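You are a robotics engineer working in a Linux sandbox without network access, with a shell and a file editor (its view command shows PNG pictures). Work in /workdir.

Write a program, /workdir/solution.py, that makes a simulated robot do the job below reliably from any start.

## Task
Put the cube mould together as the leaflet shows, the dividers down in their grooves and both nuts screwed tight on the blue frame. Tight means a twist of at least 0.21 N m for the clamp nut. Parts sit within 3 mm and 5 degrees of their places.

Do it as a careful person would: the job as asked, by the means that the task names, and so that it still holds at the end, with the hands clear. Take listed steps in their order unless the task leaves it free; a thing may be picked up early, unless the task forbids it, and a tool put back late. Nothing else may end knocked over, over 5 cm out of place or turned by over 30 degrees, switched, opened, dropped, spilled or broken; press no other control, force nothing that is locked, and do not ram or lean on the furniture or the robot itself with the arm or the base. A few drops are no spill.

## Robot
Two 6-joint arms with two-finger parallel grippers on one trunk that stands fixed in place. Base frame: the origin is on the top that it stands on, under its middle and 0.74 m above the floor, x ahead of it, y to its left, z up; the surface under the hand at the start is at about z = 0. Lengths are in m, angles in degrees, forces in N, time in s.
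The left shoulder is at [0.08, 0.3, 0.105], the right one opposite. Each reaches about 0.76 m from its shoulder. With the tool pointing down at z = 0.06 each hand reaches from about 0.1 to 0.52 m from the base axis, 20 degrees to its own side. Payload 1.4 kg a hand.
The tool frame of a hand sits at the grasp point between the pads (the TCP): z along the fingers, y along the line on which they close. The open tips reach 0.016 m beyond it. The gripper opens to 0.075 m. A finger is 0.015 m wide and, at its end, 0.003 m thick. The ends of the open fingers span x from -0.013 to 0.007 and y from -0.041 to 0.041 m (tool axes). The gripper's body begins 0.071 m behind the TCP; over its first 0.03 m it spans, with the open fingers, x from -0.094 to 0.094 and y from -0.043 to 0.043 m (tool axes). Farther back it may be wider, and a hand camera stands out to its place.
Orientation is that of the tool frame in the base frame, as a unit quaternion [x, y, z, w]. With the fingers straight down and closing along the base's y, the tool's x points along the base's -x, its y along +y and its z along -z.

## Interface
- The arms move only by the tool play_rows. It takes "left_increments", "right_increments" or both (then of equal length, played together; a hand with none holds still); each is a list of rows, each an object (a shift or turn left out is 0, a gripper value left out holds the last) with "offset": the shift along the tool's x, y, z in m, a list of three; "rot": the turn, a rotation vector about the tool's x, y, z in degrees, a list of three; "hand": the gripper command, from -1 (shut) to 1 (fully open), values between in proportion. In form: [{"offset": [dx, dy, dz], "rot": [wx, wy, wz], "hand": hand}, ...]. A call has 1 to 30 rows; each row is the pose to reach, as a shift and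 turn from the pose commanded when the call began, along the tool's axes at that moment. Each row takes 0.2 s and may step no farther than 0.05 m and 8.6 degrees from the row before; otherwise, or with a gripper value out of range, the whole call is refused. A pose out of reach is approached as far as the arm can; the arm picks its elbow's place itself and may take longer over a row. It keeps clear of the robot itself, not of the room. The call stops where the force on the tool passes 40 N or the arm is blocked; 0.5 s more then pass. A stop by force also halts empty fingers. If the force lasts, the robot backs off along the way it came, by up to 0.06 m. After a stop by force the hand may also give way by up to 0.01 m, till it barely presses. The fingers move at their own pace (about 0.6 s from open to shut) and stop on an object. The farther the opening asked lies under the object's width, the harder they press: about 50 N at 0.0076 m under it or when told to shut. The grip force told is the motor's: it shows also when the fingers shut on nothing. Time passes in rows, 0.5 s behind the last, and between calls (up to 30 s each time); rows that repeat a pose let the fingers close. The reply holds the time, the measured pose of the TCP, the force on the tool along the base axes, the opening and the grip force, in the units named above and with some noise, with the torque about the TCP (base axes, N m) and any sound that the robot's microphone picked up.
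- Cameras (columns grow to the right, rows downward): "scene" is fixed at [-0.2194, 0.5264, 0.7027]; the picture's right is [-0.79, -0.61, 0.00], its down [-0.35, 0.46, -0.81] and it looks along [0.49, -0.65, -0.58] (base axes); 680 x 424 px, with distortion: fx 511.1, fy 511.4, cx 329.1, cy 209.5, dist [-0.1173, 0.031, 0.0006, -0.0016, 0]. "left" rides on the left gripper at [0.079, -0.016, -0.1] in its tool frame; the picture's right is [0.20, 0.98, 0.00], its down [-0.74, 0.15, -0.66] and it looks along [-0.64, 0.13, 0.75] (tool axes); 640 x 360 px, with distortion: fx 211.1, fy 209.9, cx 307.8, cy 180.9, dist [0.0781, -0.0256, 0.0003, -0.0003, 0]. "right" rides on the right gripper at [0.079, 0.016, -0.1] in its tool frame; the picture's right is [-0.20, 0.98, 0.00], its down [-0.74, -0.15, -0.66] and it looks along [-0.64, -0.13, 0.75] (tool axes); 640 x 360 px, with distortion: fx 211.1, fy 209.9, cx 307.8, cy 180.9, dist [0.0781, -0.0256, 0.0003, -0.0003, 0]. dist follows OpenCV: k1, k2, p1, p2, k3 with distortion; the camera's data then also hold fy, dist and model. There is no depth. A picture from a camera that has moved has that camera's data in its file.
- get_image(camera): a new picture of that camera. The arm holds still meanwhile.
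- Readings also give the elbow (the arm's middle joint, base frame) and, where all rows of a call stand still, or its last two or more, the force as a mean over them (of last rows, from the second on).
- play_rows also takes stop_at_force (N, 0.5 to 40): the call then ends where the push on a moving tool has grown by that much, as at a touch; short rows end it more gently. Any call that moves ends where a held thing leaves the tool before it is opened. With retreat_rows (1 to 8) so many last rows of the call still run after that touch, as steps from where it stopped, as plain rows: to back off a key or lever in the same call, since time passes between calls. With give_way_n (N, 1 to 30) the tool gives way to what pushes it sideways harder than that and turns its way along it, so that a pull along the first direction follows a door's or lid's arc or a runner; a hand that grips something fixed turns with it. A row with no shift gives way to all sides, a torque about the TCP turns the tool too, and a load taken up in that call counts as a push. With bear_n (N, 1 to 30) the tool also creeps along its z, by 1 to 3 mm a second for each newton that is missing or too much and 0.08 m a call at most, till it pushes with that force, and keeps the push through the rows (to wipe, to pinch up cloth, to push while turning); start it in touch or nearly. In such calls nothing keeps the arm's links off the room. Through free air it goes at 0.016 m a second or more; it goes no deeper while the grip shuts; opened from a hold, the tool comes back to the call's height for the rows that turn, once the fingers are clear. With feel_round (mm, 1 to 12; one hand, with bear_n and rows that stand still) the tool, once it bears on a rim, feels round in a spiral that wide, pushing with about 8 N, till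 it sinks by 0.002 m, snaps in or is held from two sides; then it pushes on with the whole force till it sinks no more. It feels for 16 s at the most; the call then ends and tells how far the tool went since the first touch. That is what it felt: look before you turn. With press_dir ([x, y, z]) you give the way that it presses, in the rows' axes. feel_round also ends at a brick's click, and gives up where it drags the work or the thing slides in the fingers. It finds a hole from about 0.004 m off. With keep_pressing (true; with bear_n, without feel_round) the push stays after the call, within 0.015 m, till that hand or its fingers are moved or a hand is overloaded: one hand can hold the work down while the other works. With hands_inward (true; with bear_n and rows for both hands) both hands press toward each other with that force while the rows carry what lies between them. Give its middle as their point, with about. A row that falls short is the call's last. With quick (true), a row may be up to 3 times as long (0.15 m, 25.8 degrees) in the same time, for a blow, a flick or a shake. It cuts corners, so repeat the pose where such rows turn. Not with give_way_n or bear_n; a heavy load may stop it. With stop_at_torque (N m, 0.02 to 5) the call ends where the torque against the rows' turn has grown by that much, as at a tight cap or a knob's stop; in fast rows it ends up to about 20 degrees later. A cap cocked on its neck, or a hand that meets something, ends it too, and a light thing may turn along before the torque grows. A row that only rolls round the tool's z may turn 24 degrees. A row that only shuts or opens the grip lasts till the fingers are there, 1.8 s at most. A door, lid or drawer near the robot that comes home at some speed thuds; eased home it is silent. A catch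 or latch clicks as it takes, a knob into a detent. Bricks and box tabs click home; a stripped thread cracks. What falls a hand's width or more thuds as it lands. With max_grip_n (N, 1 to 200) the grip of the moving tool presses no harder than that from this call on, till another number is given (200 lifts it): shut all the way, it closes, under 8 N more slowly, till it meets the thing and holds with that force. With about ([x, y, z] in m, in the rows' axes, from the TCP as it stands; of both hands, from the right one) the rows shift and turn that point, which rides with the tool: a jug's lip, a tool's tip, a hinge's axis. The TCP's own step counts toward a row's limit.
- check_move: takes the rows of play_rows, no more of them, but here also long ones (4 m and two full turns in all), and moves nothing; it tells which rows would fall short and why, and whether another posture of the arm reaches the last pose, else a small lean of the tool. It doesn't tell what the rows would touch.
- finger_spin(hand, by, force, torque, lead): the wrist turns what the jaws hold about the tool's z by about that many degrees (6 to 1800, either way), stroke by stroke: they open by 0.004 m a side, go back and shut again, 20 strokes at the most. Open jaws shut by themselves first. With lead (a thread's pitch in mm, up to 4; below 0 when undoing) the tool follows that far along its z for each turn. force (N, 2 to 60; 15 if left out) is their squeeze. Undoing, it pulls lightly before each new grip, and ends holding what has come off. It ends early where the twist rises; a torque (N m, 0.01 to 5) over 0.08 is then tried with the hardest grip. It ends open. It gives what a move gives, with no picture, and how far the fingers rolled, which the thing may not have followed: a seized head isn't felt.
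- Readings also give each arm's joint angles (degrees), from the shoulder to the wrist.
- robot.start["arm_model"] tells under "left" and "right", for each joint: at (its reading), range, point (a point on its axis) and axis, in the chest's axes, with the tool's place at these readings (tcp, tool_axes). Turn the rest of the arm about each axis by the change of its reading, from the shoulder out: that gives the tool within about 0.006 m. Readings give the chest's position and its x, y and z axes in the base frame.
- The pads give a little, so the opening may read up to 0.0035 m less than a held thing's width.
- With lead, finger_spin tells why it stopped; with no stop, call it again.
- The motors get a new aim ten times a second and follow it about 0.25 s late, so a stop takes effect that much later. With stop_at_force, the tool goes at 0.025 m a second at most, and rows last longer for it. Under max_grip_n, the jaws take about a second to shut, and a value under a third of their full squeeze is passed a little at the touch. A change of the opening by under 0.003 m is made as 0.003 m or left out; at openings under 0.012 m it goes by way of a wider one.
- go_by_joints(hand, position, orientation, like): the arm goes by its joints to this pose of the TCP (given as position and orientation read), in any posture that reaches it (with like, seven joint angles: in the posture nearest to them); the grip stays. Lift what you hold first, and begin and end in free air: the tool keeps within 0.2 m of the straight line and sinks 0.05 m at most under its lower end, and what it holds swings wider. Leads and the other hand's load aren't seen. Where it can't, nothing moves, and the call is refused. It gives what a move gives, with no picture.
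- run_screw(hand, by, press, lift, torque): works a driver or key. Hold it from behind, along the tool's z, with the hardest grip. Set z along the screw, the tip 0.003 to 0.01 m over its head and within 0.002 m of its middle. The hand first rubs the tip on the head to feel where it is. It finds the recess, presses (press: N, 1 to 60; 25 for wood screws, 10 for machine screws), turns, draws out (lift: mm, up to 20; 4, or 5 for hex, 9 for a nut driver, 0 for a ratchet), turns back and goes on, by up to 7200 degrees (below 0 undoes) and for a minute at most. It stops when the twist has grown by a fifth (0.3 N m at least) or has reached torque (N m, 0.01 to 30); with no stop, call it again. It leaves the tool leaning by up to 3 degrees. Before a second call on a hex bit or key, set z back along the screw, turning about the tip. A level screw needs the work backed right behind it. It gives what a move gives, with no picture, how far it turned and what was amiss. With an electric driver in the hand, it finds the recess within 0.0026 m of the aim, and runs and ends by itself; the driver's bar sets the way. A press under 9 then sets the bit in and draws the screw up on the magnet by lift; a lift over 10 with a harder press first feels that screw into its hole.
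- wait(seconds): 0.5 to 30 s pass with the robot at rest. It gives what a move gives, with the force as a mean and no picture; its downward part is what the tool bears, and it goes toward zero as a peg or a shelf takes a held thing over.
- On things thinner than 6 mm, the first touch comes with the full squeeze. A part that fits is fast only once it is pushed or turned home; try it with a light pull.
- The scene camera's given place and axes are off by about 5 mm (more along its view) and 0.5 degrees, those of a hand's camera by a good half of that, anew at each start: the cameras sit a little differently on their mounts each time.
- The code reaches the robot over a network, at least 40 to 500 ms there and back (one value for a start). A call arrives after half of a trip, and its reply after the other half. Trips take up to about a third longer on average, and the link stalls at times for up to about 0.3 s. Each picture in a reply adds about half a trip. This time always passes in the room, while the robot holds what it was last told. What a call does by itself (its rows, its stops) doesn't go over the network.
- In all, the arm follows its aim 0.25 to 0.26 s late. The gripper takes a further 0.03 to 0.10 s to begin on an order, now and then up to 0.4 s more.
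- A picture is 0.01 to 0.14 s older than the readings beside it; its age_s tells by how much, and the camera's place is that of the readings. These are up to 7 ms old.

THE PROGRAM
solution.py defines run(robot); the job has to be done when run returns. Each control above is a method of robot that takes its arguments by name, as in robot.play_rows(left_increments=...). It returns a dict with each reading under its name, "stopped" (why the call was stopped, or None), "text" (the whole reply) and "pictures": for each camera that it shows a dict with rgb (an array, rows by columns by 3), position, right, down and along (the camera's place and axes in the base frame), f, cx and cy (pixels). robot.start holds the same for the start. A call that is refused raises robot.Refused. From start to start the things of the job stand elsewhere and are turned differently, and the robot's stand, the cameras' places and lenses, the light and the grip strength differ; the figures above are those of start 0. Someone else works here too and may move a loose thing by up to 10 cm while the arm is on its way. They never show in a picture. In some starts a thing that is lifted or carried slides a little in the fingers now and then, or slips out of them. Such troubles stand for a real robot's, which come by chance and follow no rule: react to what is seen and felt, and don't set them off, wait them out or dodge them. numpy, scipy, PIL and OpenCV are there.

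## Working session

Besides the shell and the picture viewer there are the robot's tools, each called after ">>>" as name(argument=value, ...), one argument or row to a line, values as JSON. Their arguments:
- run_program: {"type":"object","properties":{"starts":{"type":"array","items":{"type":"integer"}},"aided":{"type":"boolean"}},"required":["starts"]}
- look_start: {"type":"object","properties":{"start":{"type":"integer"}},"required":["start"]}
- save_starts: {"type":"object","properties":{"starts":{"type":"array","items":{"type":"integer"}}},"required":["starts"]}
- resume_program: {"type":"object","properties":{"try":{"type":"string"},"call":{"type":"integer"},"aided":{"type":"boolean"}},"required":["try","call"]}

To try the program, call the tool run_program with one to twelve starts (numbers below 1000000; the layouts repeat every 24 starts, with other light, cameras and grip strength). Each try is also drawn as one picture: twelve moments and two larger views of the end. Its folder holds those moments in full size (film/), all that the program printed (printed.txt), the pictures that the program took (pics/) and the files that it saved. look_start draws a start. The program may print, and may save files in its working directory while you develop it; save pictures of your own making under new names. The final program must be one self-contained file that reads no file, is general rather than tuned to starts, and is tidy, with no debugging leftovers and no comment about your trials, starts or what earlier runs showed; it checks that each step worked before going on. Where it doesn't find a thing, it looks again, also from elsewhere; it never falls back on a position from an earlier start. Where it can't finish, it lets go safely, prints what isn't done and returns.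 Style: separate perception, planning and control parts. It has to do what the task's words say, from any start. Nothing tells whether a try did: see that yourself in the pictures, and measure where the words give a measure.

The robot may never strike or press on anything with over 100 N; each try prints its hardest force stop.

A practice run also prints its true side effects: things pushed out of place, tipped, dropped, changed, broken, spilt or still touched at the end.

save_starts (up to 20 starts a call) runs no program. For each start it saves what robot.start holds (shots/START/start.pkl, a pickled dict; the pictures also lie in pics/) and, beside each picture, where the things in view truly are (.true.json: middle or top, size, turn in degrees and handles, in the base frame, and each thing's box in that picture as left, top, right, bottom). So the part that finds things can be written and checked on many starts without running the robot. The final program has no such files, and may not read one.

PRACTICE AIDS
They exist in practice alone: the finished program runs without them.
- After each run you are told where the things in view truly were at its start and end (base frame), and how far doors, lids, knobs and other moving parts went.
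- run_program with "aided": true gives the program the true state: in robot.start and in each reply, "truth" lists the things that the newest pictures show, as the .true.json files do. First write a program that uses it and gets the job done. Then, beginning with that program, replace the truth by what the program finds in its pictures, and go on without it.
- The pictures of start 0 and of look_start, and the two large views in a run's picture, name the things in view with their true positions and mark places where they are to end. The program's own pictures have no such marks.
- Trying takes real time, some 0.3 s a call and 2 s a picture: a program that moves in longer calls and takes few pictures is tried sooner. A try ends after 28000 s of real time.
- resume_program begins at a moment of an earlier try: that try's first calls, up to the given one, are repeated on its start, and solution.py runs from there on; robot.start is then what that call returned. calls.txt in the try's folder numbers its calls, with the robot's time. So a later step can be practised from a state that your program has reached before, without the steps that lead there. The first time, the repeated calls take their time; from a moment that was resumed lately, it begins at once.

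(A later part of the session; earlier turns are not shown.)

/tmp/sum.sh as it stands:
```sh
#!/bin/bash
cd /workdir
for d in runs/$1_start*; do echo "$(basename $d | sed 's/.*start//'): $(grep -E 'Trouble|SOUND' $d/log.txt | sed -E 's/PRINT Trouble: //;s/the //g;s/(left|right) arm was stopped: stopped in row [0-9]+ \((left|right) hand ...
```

View /workdir/pics/m.png

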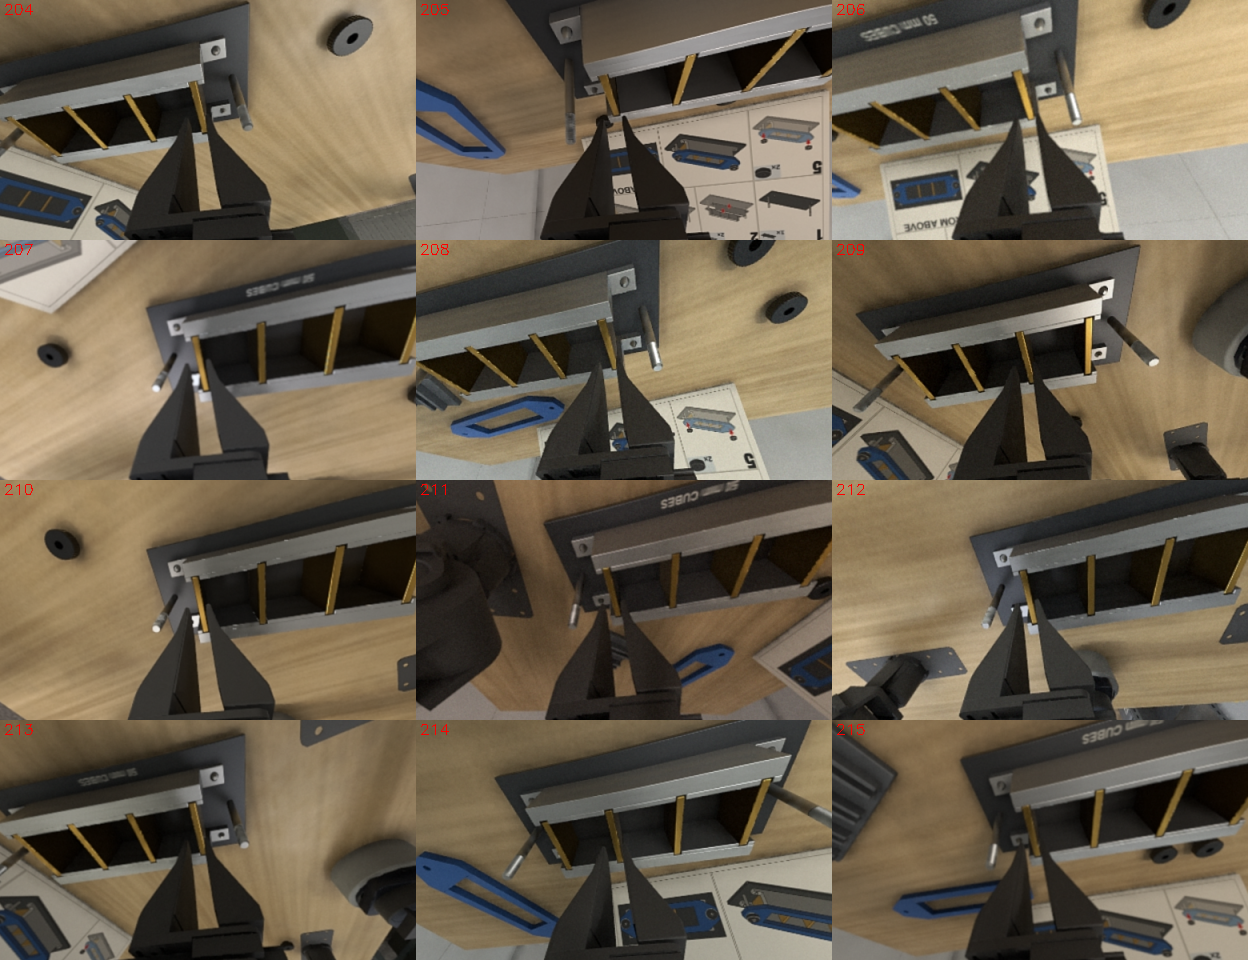

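>>> run_program(
  starts=[48000,72026,96052,120078,144104,168130,192156,216182,240208,264234,288260,312286],
)

```text
start 48000: the program ran to its end; ended at 1578 s after 700 calls; force stops 0; side effects: none; picture: runs/036_start48000/film.png
truly, at the start (base frame, m): mould base middle [0.215, -0.244, 0.047], turned -106.0 degrees; grooved wall middle [0.313, 0.184, 0.025], turned 15.0 degrees; grooved wall middle [0.232, 0.069, 0.025], turned -7.0 degrees; mould divider middle [0.281, -0.502, 0.035], turned -126.0 degrees; mould divider middle [0.255, -0.537, 0.035], turned -126.0 degrees; mould divider middle [0.23, -0.573, 0.035], turned -126.0 degrees; mould divider middle [0.204, -0.608, 0.035], turned -126.0 degrees; filling frame middle [0.415, -0.386, 0.006], turned -100.0 degrees; clamp nut middle [0.405, 0.025, 0.008], turned -39.0 degrees; clamp nut middle [0.4, -0.168, 0.008], turned 137.0 degrees; leaflet middle [0.598, -0.259, 0.133], turned -91.0 degrees; divider holder middle [0.242, -0.555, 0.011], turned -126.0 degrees
truly, at the end (base frame, m): mould base middle [0.215, -0.244, 0.047], turned -106.0 degrees; grooved wall middle [0.247, -0.253, 0.037], turned -106.0 degrees; grooved wall middle [0.184, -0.235, 0.037], turned 74.0 degrees; mould divider middle [0.192, -0.325, 0.037], turned -106.0 degrees; mould divider middle [0.207, -0.272, 0.037], turned 74.0 degrees; mould divider middle [0.223, -0.217, 0.037], turned -106.0 degrees; filling frame middle [0.215, -0.244, 0.068], turned 74.0 degrees; clamp nut middle [0.248, -0.129, 0.082], turned -85.0 degrees; clamp nut middle [0.181, -0.36, 0.082], turned 42.0 degrees; divider holder middle [0.243, -0.556, 0.011], turned -126.0 degrees
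[700] The mould is assembled.

start 72026: the program ran to its end; ended at 1486 s after 694 calls; force stops 0; side effects: none; picture: runs/036_start72026/film.png
truly, at the start (base frame, m): mould base middle [0.395, 0.221, 0.047], turned 22.0 degrees; grooved wall middle [0.707, 0.228, 0.025], turned 153.0 degrees; grooved wall middle [0.495, 0.543, 0.025], turned -175.0 degrees; mould divider middle [0.219, 0.097, 0.035], turned -132.0 degrees; mould divider middle [0.19, 0.064, 0.035], turned -132.0 degrees; mould divider middle [0.16, 0.031, 0.035], turned -132.0 degrees; mould divider middle [0.131, -0.001, 0.035], turned -132.0 degrees; filling frame middle [0.202, -0.123, 0.006], turned -135.0 degrees; clamp nut middle [0.33, 0.384, 0.008], turned 43.0 degrees; clamp nut middle [0.586, 0.324, 0.008], turned 46.0 degrees; leaflet middle [0.535, -0.027, 0.133], turned -138.0 degrees; divider holder middle [0.175, 0.048, 0.011], turned -132.0 degrees
truly, at the end (base frame, m): mould base middle [0.395, 0.221, 0.047], turned 22.0 degrees; grooved wall middle [0.383, 0.252, 0.037], turned 22.0 degrees; grooved wall middle [0.408, 0.191, 0.037], turned -158.0 degrees; mould divider middle [0.473, 0.253, 0.037], turned -158.0 degrees; mould divider middle [0.369, 0.211, 0.037], turned -158.0 degrees; mould divider middle [0.421, 0.232, 0.037], turned -158.0 degrees; filling frame middle [0.396, 0.222, 0.068], turned 21.0 degrees; clamp nut middle [0.284, 0.177, 0.082], turned 34.0 degrees; clamp nut middle [0.507, 0.266, 0.082], turned 134.0 degrees
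[694] The mould is assembled.

start 96052: the program ran to its end; ended at 2082 s after 891 calls; force stops 0; side effects: none; picture: runs/036_start96052/film.png
truly, at the start (base frame, m): mould base middle [0.238, -0.1, 0.047], turned 157.0 degrees; grooved wall middle [0.351, 0.144, 0.025], turned -119.0 degrees; grooved wall middle [0.229, 0.213, 0.025], turned 104.0 degrees; mould divider middle [0.256, -0.283, 0.035], turned -81.0 degrees; mould divider middle [0.263, -0.326, 0.035], turned -81.0 degrees; mould divider middle [0.27, -0.37, 0.035], turned -81.0 degrees; mould divider middle [0.276, -0.413, 0.035], turned -81.0 degrees; filling frame middle [0.42, -0.514, 0.006], turned -176.0 degrees; clamp nut middle [0.091, 0.128, 0.008], turned 178.0 degrees; divider holder middle [0.266, -0.348, 0.011], turned -81.0 degrees; leaflet middle [0.546, -0.078, 0.133], turned -93.0 degrees
truly, at the end (base frame, m): mould base middle [0.238, -0.1, 0.047], turned 157.0 degrees; grooved wall middle [0.251, -0.07, 0.037], turned -23.0 degrees; grooved wall middle [0.225, -0.131, 0.037], turned 156.0 degrees; mould divider middle [0.212, -0.089, 0.037], turned -23.0 degrees; mould divider middle [0.315, -0.133, 0.037], turned -23.0 degrees; mould divider middle [0.263, -0.111, 0.037], turned -24.0 degrees; filling frame middle [0.238, -0.101, 0.068], turned 157.0 degrees; clamp nut middle [0.128, -0.053, 0.082], turned -164.0 degrees; clamp nut middle [0.348, -0.148, 0.082], turned 74.0 degrees; divider holder middle [0.266, -0.349, 0.011], turned -81.0 degrees
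[891] The mould is assembled.

start 120078: the program ran to its end; ended at 1278 s after 573 calls; force stops 0; side effects: none; picture: runs/036_start120078/film.png
truly, at the start (base frame, m): mould base middle [0.255, -0.07, 0.047], turned -76.0 degrees; grooved wall middle [0.405, 0.237, 0.025], turned 169.0 degrees; grooved wall middle [0.231, 0.258, 0.025], turned -88.0 degrees; mould divider middle [0.231, -0.303, 0.035], turned -113.0 degrees; mould divider middle [0.213, -0.343, 0.035], turned -113.0 degrees; mould divider middle [0.196, -0.384, 0.035], turned -113.0 degrees; mould divider middle [0.179, -0.424, 0.035], turned -113.0 degrees; filling frame middle [0.504, -0.424, 0.006], turned -143.0 degrees; clamp nut middle [0.156, 0.138, 0.008], turned -92.0 degrees; clamp nut middle [0.387, -0.049, 0.008], turned -168.0 degrees; divider holder middle [0.205, -0.364, 0.011], turned -113.0 degrees; leaflet middle [0.605, -0.058, 0.133], turned -89.0 degrees
truly, at the end (base frame, m): mould base middle [0.255, -0.07, 0.047], turned -76.0 degrees; grooved wall middle [0.223, -0.078, 0.037], turned 105.0 degrees; grooved wall middle [0.287, -0.061, 0.037], turned -75.0 degrees; mould divider middle [0.248, -0.043, 0.037], turned -76.0 degrees; mould divider middle [0.262, -0.097, 0.037], turned -75.0 degrees; mould divider middle [0.234, 0.012, 0.037], turned -75.0 degrees; filling frame middle [0.255, -0.07, 0.068], turned -76.0 degrees; clamp nut middle [0.225, 0.047, 0.082], turned 46.0 degrees; clamp nut middle [0.285, -0.186, 0.082], turned 112.0 degrees; divider holder middle [0.205, -0.364, 0.011], turned -113.0 degrees
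[573] The mould is assembled.

start 144104: the program ran to its end; ended at 1555 s after 670 calls; force stops 0; side effects: none; picture: runs/036_start144104/film.png
truly, at the start (base frame, m): mould base middle [0.242, 0.115, 0.047], turned 160.0 degrees; grooved wall middle [0.449, 0.169, 0.025], turned 97.0 degrees; grooved wall middle [0.253, 0.383, 0.025], turned 4.0 degrees; mould divider middle [0.26, -0.171, 0.035], turned -90.0 degrees; mould divider middle [0.261, -0.215, 0.035], turned -90.0 degrees; mould divider middle [0.261, -0.259, 0.035], turned -90.0 degrees; mould divider middle [0.261, -0.303, 0.035], turned -90.0 degrees; filling frame middle [0.456, -0.366, 0.006], turned 138.0 degrees; clamp nut middle [0.361, 0.312, 0.008], turned 3.0 degrees; divider holder middle [0.261, -0.237, 0.011], turned -90.0 degrees; leaflet middle [0.601, 0.147, 0.133], turned -88.0 degrees
truly, at the end (base frame, m): mould base middle [0.242, 0.115, 0.047], turned 160.0 degrees; grooved wall middle [0.231, 0.083, 0.037], turned 160.0 degrees; grooved wall middle [0.254, 0.146, 0.037], turned -20.0 degrees; mould divider middle [0.163, 0.143, 0.037], turned -20.0 degrees; mould divider middle [0.321, 0.085, 0.037], turned -20.0 degrees; mould divider middle [0.269, 0.104, 0.037], turned -20.0 degrees; mould divider middle [0.216, 0.124, 0.037], turned -20.0 degrees; filling frame middle [0.242, 0.115, 0.068], turned -20.0 degrees; clamp nut middle [0.13, 0.156, 0.082], turned 23.0 degrees; clamp nut middle [0.355, 0.073, 0.082], turned 41.0 degrees; divider holder middle [0.261, -0.237, 0.011], turned -90.0 degrees
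[670] The mould is assembled.

start 168130: the program ran to its end; ended at 1350 s after 585 calls; force stops 0; side effects: none; picture: runs/036_start168130/film.png
truly, at the start (base frame, m): mould base middle [0.295, -0.058, 0.047], turned 72.0 degrees; grooved wall middle [0.42, 0.206, 0.025], turned 89.0 degrees; grooved wall middle [0.217, 0.229, 0.025], turned -106.0 degrees; mould divider middle [0.264, -0.302, 0.035], turned -95.0 degrees; mould divider middle [0.26, -0.346, 0.035], turned -95.0 degrees; mould divider middle [0.257, -0.39, 0.035], turned -95.0 degrees; mould divider middle [0.253, -0.433, 0.035], turned -95.0 degrees; filling frame middle [0.468, -0.38, 0.006], turned -3.0 degrees; clamp nut middle [0.309, 0.149, 0.008], turned 120.0 degrees; clamp nut middle [0.546, 0.235, 0.008], turned 31.0 degrees; divider holder middle [0.259, -0.368, 0.011], turned -95.0 degrees; leaflet middle [0.572, -0.098, 0.133], turned -92.0 degrees
truly, at the end (base frame, m): mould base middle [0.295, -0.058, 0.047], turned 72.0 degrees; grooved wall middle [0.264, -0.048, 0.037], turned 72.0 degrees; grooved wall middle [0.327, -0.068, 0.037], turned -108.0 degrees; mould divider middle [0.287, -0.085, 0.037], turned -108.0 degrees; mould divider middle [0.27, -0.138, 0.037], turned -108.0 degrees; mould divider middle [0.304, -0.032, 0.037], turned -108.0 degrees; mould divider middle [0.321, 0.022, 0.037], turned -108.0 degrees; filling frame middle [0.295, -0.058, 0.068], turned 72.0 degrees; clamp nut middle [0.259, -0.173, 0.082], turned 26.0 degrees; clamp nut middle [0.332, 0.056, 0.082], turned -174.0 degrees; divider holder middle [0.259, -0.368, 0.011], turned -95.0 degrees
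[585] The mould is assembled.

start 192156: the program ran to its end; ended at 1347 s after 601 calls; force stops 0; side effects: none; picture: runs/036_start192156/film.png
truly, at the start (base frame, m): mould base middle [0.292, -0.292, 0.047], turned 145.0 degrees; grooved wall middle [0.437, 0.154, 0.025], turned 25.0 degrees; grooved wall middle [0.127, -0.005, 0.025], turned -90.0 degrees; mould divider middle [0.193, -0.473, 0.035], turned -80.0 degrees; mould divider middle [0.201, -0.516, 0.035], turned -80.0 degrees; mould divider middle [0.208, -0.559, 0.035], turned -80.0 degrees; mould divider middle [0.216, -0.603, 0.035], turned -80.0 degrees; filling frame middle [0.348, -0.646, 0.006], turned -104.0 degrees; clamp nut middle [0.335, -0.069, 0.008], turned -19.0 degrees; clamp nut middle [0.101, -0.174, 0.008], turned 20.0 degrees; leaflet middle [0.598, -0.192, 0.133], turned -93.0 degrees; divider holder middle [0.205, -0.538, 0.011], turned -80.0 degrees
truly, at the end (base frame, m): mould base middle [0.292, -0.292, 0.047], turned 145.0 degrees; grooved wall middle [0.311, -0.265, 0.037], turned -35.0 degrees; grooved wall middle [0.273, -0.319, 0.037], turned 145.0 degrees; filling frame middle [0.291, -0.292, 0.068], turned -35.0 degrees; clamp nut middle [0.194, -0.223, 0.082], turned -45.0 degrees; clamp nut middle [0.39, -0.362, 0.082], turned 45.0 degrees; divider holder middle [0.205, -0.537, 0.011], turned -80.0 degrees
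[601] The mould is assembled.

start 216182: the program ran to its end; ended at 1732 s after 709 calls; force stops 0; side effects: none; picture: runs/036_start216182/film.png
truly, at the start (base frame, m): mould base middle [0.339, -0.03, 0.047], turned -90.0 degrees; grooved wall middle [0.423, 0.313, 0.025], turned -127.0 degrees; grooved wall middle [0.138, -0.036, 0.025], turned 88.0 degrees; mould divider middle [0.241, -0.238, 0.035], turned -87.0 degrees; mould divider middle [0.244, -0.282, 0.035], turned -87.0 degrees; mould divider middle [0.246, -0.326, 0.035], turned -87.0 degrees; mould divider middle [0.248, -0.37, 0.035], turned -87.0 degrees; filling frame middle [0.498, -0.428, 0.006], turned -31.0 degrees; clamp nut middle [0.326, 0.176, 0.008], turned 15.0 degrees; clamp nut middle [0.377, -0.229, 0.008], turned 151.0 degrees; divider holder middle [0.245, -0.304, 0.011], turned -87.0 degrees; leaflet middle [0.588, -0.057, 0.133], turned -90.0 degrees
truly, at the end (base frame, m): mould base middle [0.341, -0.022, 0.047], turned -92.0 degrees; grooved wall middle [0.308, -0.022, 0.037], turned 88.0 degrees; grooved wall middle [0.374, -0.024, 0.037], turned -92.0 degrees; mould divider middle [0.343, 0.061, 0.037], turned -92.0 degrees; mould divider middle [0.34, -0.051, 0.037], turned -92.0 degrees; mould divider middle [0.339, -0.107, 0.037], turned -92.0 degrees; mould divider middle [0.342, 0.006, 0.037], turned -92.0 degrees; filling frame middle [0.341, -0.022, 0.068], turned 88.0 degrees; clamp nut middle [0.345, 0.098, 0.082], turned 31.0 degrees; clamp nut middle [0.337, -0.142, 0.082], turned 36.0 degrees; divider holder middle [0.245, -0.304, 0.011], turned -87.0 degrees
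[709] The mould is assembled.

start 240208: the program ran to its end; ended at 1355 s after 621 calls; force stops 0; side effects: none; picture: runs/036_start240208/film.png
truly, at the start (base frame, m): mould base middle [0.29, -0.07, 0.047], turned 81.0 degrees; grooved wall middle [0.132, -0.029, 0.025], turned 119.0 degrees; grooved wall middle [0.218, 0.337, 0.025], turned 121.0 degrees; mould divider middle [0.319, -0.297, 0.035], turned -119.0 degrees; mould divider middle [0.297, -0.336, 0.035], turned -119.0 degrees; mould divider middle [0.276, -0.374, 0.035], turned -119.0 degrees; mould divider middle [0.254, -0.413, 0.035], turned -119.0 degrees; filling frame middle [0.441, -0.281, 0.006], turned -87.0 degrees; clamp nut middle [0.371, 0.185, 0.008], turned -24.0 degrees; clamp nut middle [0.292, 0.139, 0.008], turned -118.0 degrees; divider holder middle [0.286, -0.355, 0.011], turned -119.0 degrees; leaflet middle [0.604, -0.05, 0.133], turned -90.0 degrees
truly, at the end (base frame, m): mould base middle [0.289, -0.07, 0.047], turned 81.0 degrees; grooved wall middle [0.257, -0.064, 0.037], turned 81.0 degrees; grooved wall middle [0.322, -0.076, 0.037], turned -99.0 degrees; mould divider middle [0.304, 0.013, 0.037], turned -100.0 degrees; mould divider middle [0.276, -0.153, 0.037], turned -100.0 degrees; mould divider middle [0.285, -0.097, 0.037], turned -100.0 degrees; mould divider middle [0.294, -0.042, 0.037], turned -100.0 degrees; filling frame middle [0.29, -0.07, 0.068], turned 81.0 degrees; clamp nut middle [0.309, 0.048, 0.082], turned 137.0 degrees; clamp nut middle [0.27, -0.188, 0.082], turned -149.0 degrees; divider holder middle [0.285, -0.357, 0.011], turned -119.0 degrees
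[621] The mould is assembled.

start 264234: the program ran to its end; ended at 1251 s after 586 calls; force stops 0; side effects: none; picture: runs/036_start264234/film.png
truly, at the start (base frame, m): mould base middle [0.28, -0.089, 0.047], turned -105.0 degrees; grooved wall middle [0.147, 0.126, 0.025], turned -172.0 degrees; grooved wall middle [0.455, 0.188, 0.025], turned -2.0 degrees; mould divider middle [0.194, -0.363, 0.035], turned -107.0 degrees; mould divider middle [0.181, -0.405, 0.035], turned -107.0 degrees; mould divider middle [0.169, -0.447, 0.035], turned -107.0 degrees; mould divider middle [0.156, -0.49, 0.035], turned -107.0 degrees; filling frame middle [0.404, -0.47, 0.006], turned -21.0 degrees; clamp nut middle [0.408, -0.228, 0.008], turned 21.0 degrees; clamp nut middle [0.415, 0.108, 0.008], turned 127.0 degrees; divider holder middle [0.175, -0.426, 0.011], turned -107.0 degrees
truly, at the end (base frame, m): mould base middle [0.28, -0.089, 0.047], turned -105.0 degrees; grooved wall middle [0.248, -0.081, 0.037], turned 74.0 degrees; grooved wall middle [0.312, -0.098, 0.037], turned -105.0 degrees; mould divider middle [0.303, -0.008, 0.037], turned 75.0 degrees; mould divider middle [0.288, -0.062, 0.037], turned 75.0 degrees; mould divider middle [0.272, -0.116, 0.037], turned -106.0 degrees; mould divider middle [0.258, -0.17, 0.037], turned -105.0 degrees; filling frame middle [0.28, -0.089, 0.068], turned 75.0 degrees; clamp nut middle [0.248, -0.205, 0.082], turned 5.0 degrees; clamp nut middle [0.312, 0.027, 0.082], turned -137.0 degrees; divider holder middle [0.175, -0.426, 0.011], turned -107.0 degrees
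[586] The mould is assembled.

start 288260: the program ran to its end; ended at 1304 s after 591 calls; force stops 0; side effects: none; picture: runs/036_start288260/film.png
truly, at the start (base frame, m): mould base middle [0.183, -0.035, 0.047], turned -90.0 degrees; grooved wall middle [0.38, 0.22, 0.025], turned -84.0 degrees; grooved wall middle [0.23, 0.23, 0.025], turned 18.0 degrees; mould divider middle [0.242, -0.25, 0.035], turned -96.0 degrees; mould divider middle [0.237, -0.293, 0.035], turned -96.0 degrees; mould divider middle [0.233, -0.337, 0.035], turned -96.0 degrees; mould divider middle [0.228, -0.381, 0.035], turned -96.0 degrees; filling frame middle [0.354, -0.223, 0.006], turned -87.0 degrees; clamp nut middle [0.339, 0.038, 0.008], turned 18.0 degrees; clamp nut middle [0.465, 0.318, 0.008], turned -126.0 degrees; divider holder middle [0.235, -0.315, 0.011], turned -96.0 degrees; leaflet middle [0.548, 0.016, 0.133], turned -92.0 degrees
truly, at the end (base frame, m): mould base middle [0.183, -0.035, 0.047], turned -90.0 degrees; grooved wall middle [0.15, -0.035, 0.037], turned 90.0 degrees; grooved wall middle [0.216, -0.035, 0.037], turned -90.0 degrees; mould divider middle [0.184, -0.063, 0.037], turned -90.0 degrees; mould divider middle [0.184, -0.119, 0.037], turned -90.0 degrees; mould divider middle [0.183, 0.05, 0.037], turned 90.0 degrees; mould divider middle [0.184, -0.007, 0.037], turned 90.0 degrees; filling frame middle [0.183, -0.035, 0.068], turned -90.0 degrees; clamp nut middle [0.184, -0.155, 0.082], turned -12.0 degrees; clamp nut middle [0.183, 0.085, 0.082], turned 119.0 degrees; divider holder middle [0.235, -0.315, 0.011], turned -96.0 degrees
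[591] The mould is assembled.

start 312286: the program ran to its end; ended at 1323 s after 566 calls; force stops 0; side effects: none; picture: runs/036_start312286/film.png
truly, at the start (base frame, m): mould base middle [0.383, -0.26, 0.047], turned 91.0 degrees; grooved wall middle [0.355, 0.107, 0.025], turned 103.0 degrees; grooved wall middle [0.119, 0.084, 0.025], turned 78.0 degrees; mould divider middle [0.229, -0.388, 0.035], turned -92.0 degrees; mould divider middle [0.228, -0.432, 0.035], turned -92.0 degrees; mould divider middle [0.226, -0.476, 0.035], turned -92.0 degrees; mould divider middle [0.225, -0.52, 0.035], turned -92.0 degrees; filling frame middle [0.533, -0.52, 0.006], turned -157.0 degrees; clamp nut middle [0.274, -0.026, 0.008], turned 74.0 degrees; clamp nut middle [0.172, -0.151, 0.008], turned -121.0 degrees; divider holder middle [0.227, -0.454, 0.011], turned -92.0 degrees; leaflet middle [0.585, -0.107, 0.133], turned -85.0 degrees
truly, at the end (base frame, m): mould base middle [0.383, -0.26, 0.047], turned 91.0 degrees; grooved wall middle [0.416, -0.259, 0.037], turned -89.0 degrees; grooved wall middle [0.35, -0.26, 0.037], turned 91.0 degrees; mould divider middle [0.383, -0.232, 0.037], turned -88.0 degrees; mould divider middle [0.384, -0.288, 0.037], turned -89.0 degrees; mould divider middle [0.385, -0.343, 0.037], turned -88.0 degrees; filling frame middle [0.383, -0.259, 0.068], turned -89.0 degrees; clamp nut middle [0.38, -0.14, 0.082], turned 163.0 degrees; clamp nut middle [0.385, -0.38, 0.082], turned -76.0 degrees; divider holder middle [0.227, -0.454, 0.011], turned -92.0 degrees
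[566] The mould is assembled.
```

```bash
/tmp/sum.sh 036
```

```text
120078:  tw .36 .56 .54 .58 
144104: [47] SLIP; tw .46 .55 .47 .55 
168130:  tw .4 .51 .4 .48 
192156:  tw .56 .57 .51 .55 
216182: [162] SLIP;[341] SLIP; tw .4 .54 .59 .55 
240208:  tw .41 .55 .44 .45 
264234:  tw .43 .49 .52 .47 
288260: [43] SLIP; tw .41 .48 .49 .45 
312286:  tw .31 .39 .49 .51 
48000: [76] SLIP;[225] SLIP;[390] nut moved; tw .51 .47 .47 .45 
72026: [342] nut moved; tw .44 .7 .58 .67 
96052: [226] right arm fell short of its way;[313] divider does not go into its place;[529] nut moved; tw .48 .54 .51 .52 
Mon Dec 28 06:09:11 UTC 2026
```

```bash
cd /workdir; ls; wc -l src/*.py /tmp/final.py solution.py; cmp /tmp/final.py dev/final_032.py && echo same; cat /tmp/v.py; cat /tmp/l.sh
```

```text
dev
pics
runs
shots
solution.py
src
start0
tools_show.py
   212 src/a_geometry.py
   296 src/b_models.py
   365 src/c_perception.py
   261 src/d_search.py
   153 src/d_tfallen.py
   507 src/e_planning.py
   196 src/f_arm.py
   739 src/g_job.py
  2735 /tmp/final.py
  2814 solution.py
  8278 total
same
import sys,re;sys.path.insert(0,'/workdir/dev')
from rp import *
ims=[]
for d in sorted(glob.glob(f'/workdir/runs/{sys.argv[1]}_start*')):
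    st=int(d.split('start')[1]);L=tp(st,sys.argv[1]);log=open(d+'/log.txt').read()
    a=int(re.findall(r'\[(\d+)\]   put_in divider',log)[-1]);b=int(re.findall(r'\[(\d+)\]   put_in frame',log)[-1])
    best=max(((min(sum(int(x)>=8 for x in re.findall(r'divider:(\d+)/',l)),5),sum(int(x) for x in re.findall(r'divider:(\d+)/',l))),int(n)) for n,l in re.findall(r'\[(\d+)\]   check_base (base.*)',log) if a<=int(n)<=b)
    ims.append(lab(cv2.resize(tim(L,best[1])[:300,60:580],None,fx=.8,fy=.8,interpolation=cv2.INTER_AREA),st))
mont(ims,'/workdir/pics/m.png',3)
#!/bin/bash
d=$(ls -d /workdir/runs/${RUN:-*}_start$1 | tail -1)
awk -F'[][]' -v a=$2 -v b=$3 '$2>=a && $2<=b' $d/log.txt | sed -E 's/check_base/cb/;s/divider/d/g;s/wall/w/g;s/ (d|w|nut|base|frame):0\/0//g;s/ +/ /g;s/\[ /[/g' | cut -c1-${W:-170}
```

```bash
cd /workdir; export OMP_NUM_THREADS=1; python3 /tmp/v.py 036; RUN=036 /tmp/l.sh 96052 200 340
```

```text
[200] load True d:64/74 [1.6 -0.3 -0.5]
[200] spot right base (0.245,-0.100,-0.000,157) [-1.6 0.9 -0. -0.1 -0. 179.4]
[200] cb base:5/43 w:134/182 w:139/215 
[205] load True d:63/74 [1.6 -0.4 -0.4]
[205] spot right base (0.245,-0.100,0.000,-23) [-2. 0.5 0. -0. -0. -0.1]
[205] cb base:8/36 w:133/191 w:135/202 
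[208] work_in True depth [3.74] miss [0.4 3.7 1.1 1.3 -0.1 0.3] F [0.3 0.2 -1.7]
[215] work_in False depth [-1.77 5.03] miss [-0. 3.1 6.6 2.9 -0.9 0.4] F [-1.8 0. 0.1]
[217] hold d right cost 0.0 -> table (0.160,0.055,0.000,53) up [0. 0. 1.]
[219] load True d:52/74 [1.2 -1.1 1. ]
[219] spot right base 0.0 0.0 
[219] search ['base']
[225] spot scene base (0.245,-0.102,-0.000,-23) 
[225] search []
[225] cb base:9/110 w:5/124 w:0/122 
[226] PRINT Trouble: the right arm fell short of its way
[226] search []
[226] search []
[226] hold d right cost 0.0 -> base (-0.028,0.000,0.012,0) up [0. 0. 1.]
[228] spot right base (0.247,-0.098,-0.000,-22) [-0.2 4.8 -0. -0. 0. 0.3]
[228] cb base:67/134 w:156/223 w:107/175 
[230] load True d:63/73 [1.2 -0.7 0.9]
[230] spot right base (0.244,-0.100,-0.000,-23) [-2.8 -0.2 -0. 0. -0. -0.1]
[230] cb base:4/42 w:156/214 w:144/221 
[234] load True d:68/72 [1.3 -0.7 0.6]
[234] spot right base (0.243,-0.103,-0.000,-22) [-2. -2.6 -0.1 0. -0. 0. ]
[234] cb base:14/60 w:168/218 w:149/217 
[242] work_in False depth [-1.31] miss [0.2 -0.8 6.2 0.2 -0.4 -0.5] F [-2. 0.3 3.2]
[245] load True d:67/73 [1.4 -0.7 0.5]
[245] spot right base (0.245,-0.101,-0.000,-23) [-0.4 0. -0.1 0. -0. -0.3]
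[245] cb base:6/45 w:163/221 w:142/219 
[250] load True d:61/72 [1.5 -0.7 0.6]
[250] spot right base (0.245,-0.100,-0.000,-23) [-0.9 1.2 -0. 0. -0. -0.1]
[250] cb base:6/34 w:164/226 w:139/198 
[252] work_in True depth [1.38] miss [1.3 4.2 3.3 0.8 -0.2 0.2] F [-0.2 0.5 -0.5]
[259] work_in False depth [-2.58 3.81] miss [-0.7 2.3 7.8 2.4 -0.6 0.2] F [-0.6 -0.2 -0.1]
[263] spot right base (0.247,-0.102,-0.000,-22) [1.9 -0.2 0. -0. 0. 0.2]
[263] cb base:16/79 w:126/162 w:133/217 
[265] load True d:65/71 [1.5 -0.7 0.4]
[265] spot right base (0.245,-0.100,-0.000,-23) [-0.7 0.2 -0. 0. -0. -0.4]
[265] cb base:5/45 w:159/222 w:139/215 
[269] load True d:70/74 [1.5 -0.6 0.3]
[269] spot right base (0.243,-0.102,-0.000,-22) [-1.6 -1.8 -0.1 0. -0. 0.1]
[269] cb base:20/61 w:166/219 w:149/218 
[278] work_in False depth [-1.17] miss [0.8 0. 6. 0.8 -0.7 0.1] F [0.4 -0.6 3. ]
[282] load True d:67/74 [1.6 -0.6 0. ]
[282] spot right base (0.238,-0.098,-0.000,-23) [-8.1 -0.2 -0.1 0. -0. -0.3]
[282] cb base:29/46 w:195/218 w:175/217 
[286] load True d:64/74 [1.6 -0.6 0.2]
[286] spot right base (0.245,-0.100,-0.000,-23) [-0.6 0.6 -0. 0. 0. -0.1]
[286] cb base:8/35 w:161/225 w:136/202 
[288] work_in True depth [1.66] miss [1.2 4.2 3.1 0.8 -0.4 -0. ] F [0.5 -0.2 -2.8]
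[295] work_in False depth [-2.55 3.92] miss [-1.4 1.8 7.8 2.5 -0.5 0.1] F [-1.1 -0.6 -0.1]
[297] hold d right cost 0.0 -> table (0.460,-0.345,0.000,-39) up [0. 0. 1.]
[299] load True d:71/74 [1.3 -0.6 0. ]
[299] spot right base 0.0 0.0 
[299] search ['base']
[304] spot scene base (0.245,-0.100,-0.000,-22) 
[304] search []
[304] cb base:58/110 w:0/132 w:0/117 
[310] press_down miss [1.4 1.1 -0.9 0.4 -0.3 0.2] F [1.9 0.2 2.8]
[313] PRINT Trouble: the d does not go into its place
[315] search []
[315] search []
[323] sign 3 0.81
[323] find_fallen 3 d [461. -346. 25.] up [-0.01 0. 1. ] []
[327] sign 5 0.74
[327] find_fallen 5 d [461. -348. 25.] up [0.01 -0. -1. ] []
[327] hold d right cost 0.1 -> base (0.084,0.000,0.012,0) up [0. 0. 1.]
[327] take_up d right lean 6 at [-0. -2.98 47.69] width 6 fallen True
[329] sign 1 0.37
[336] close_on True gap 0.0055 miss [-0.1 0.8 -0.6 -0.6 -0.1 -0.4]
[338] take_up gap 0.0055 sag [2.55 -0.51 6.82] F [0.1 0.4 -2.1] M [0. -0.03 0.01]
[340] load True d:65/68 [0.3 0.4 -0.1]
[340] spot right base (0.244,-0.102,-0.000,-22) [-0.4 -2. -0. 0. 0. 0.2]
[340] cb base:14/56 w:136/190 w:165/214 
```

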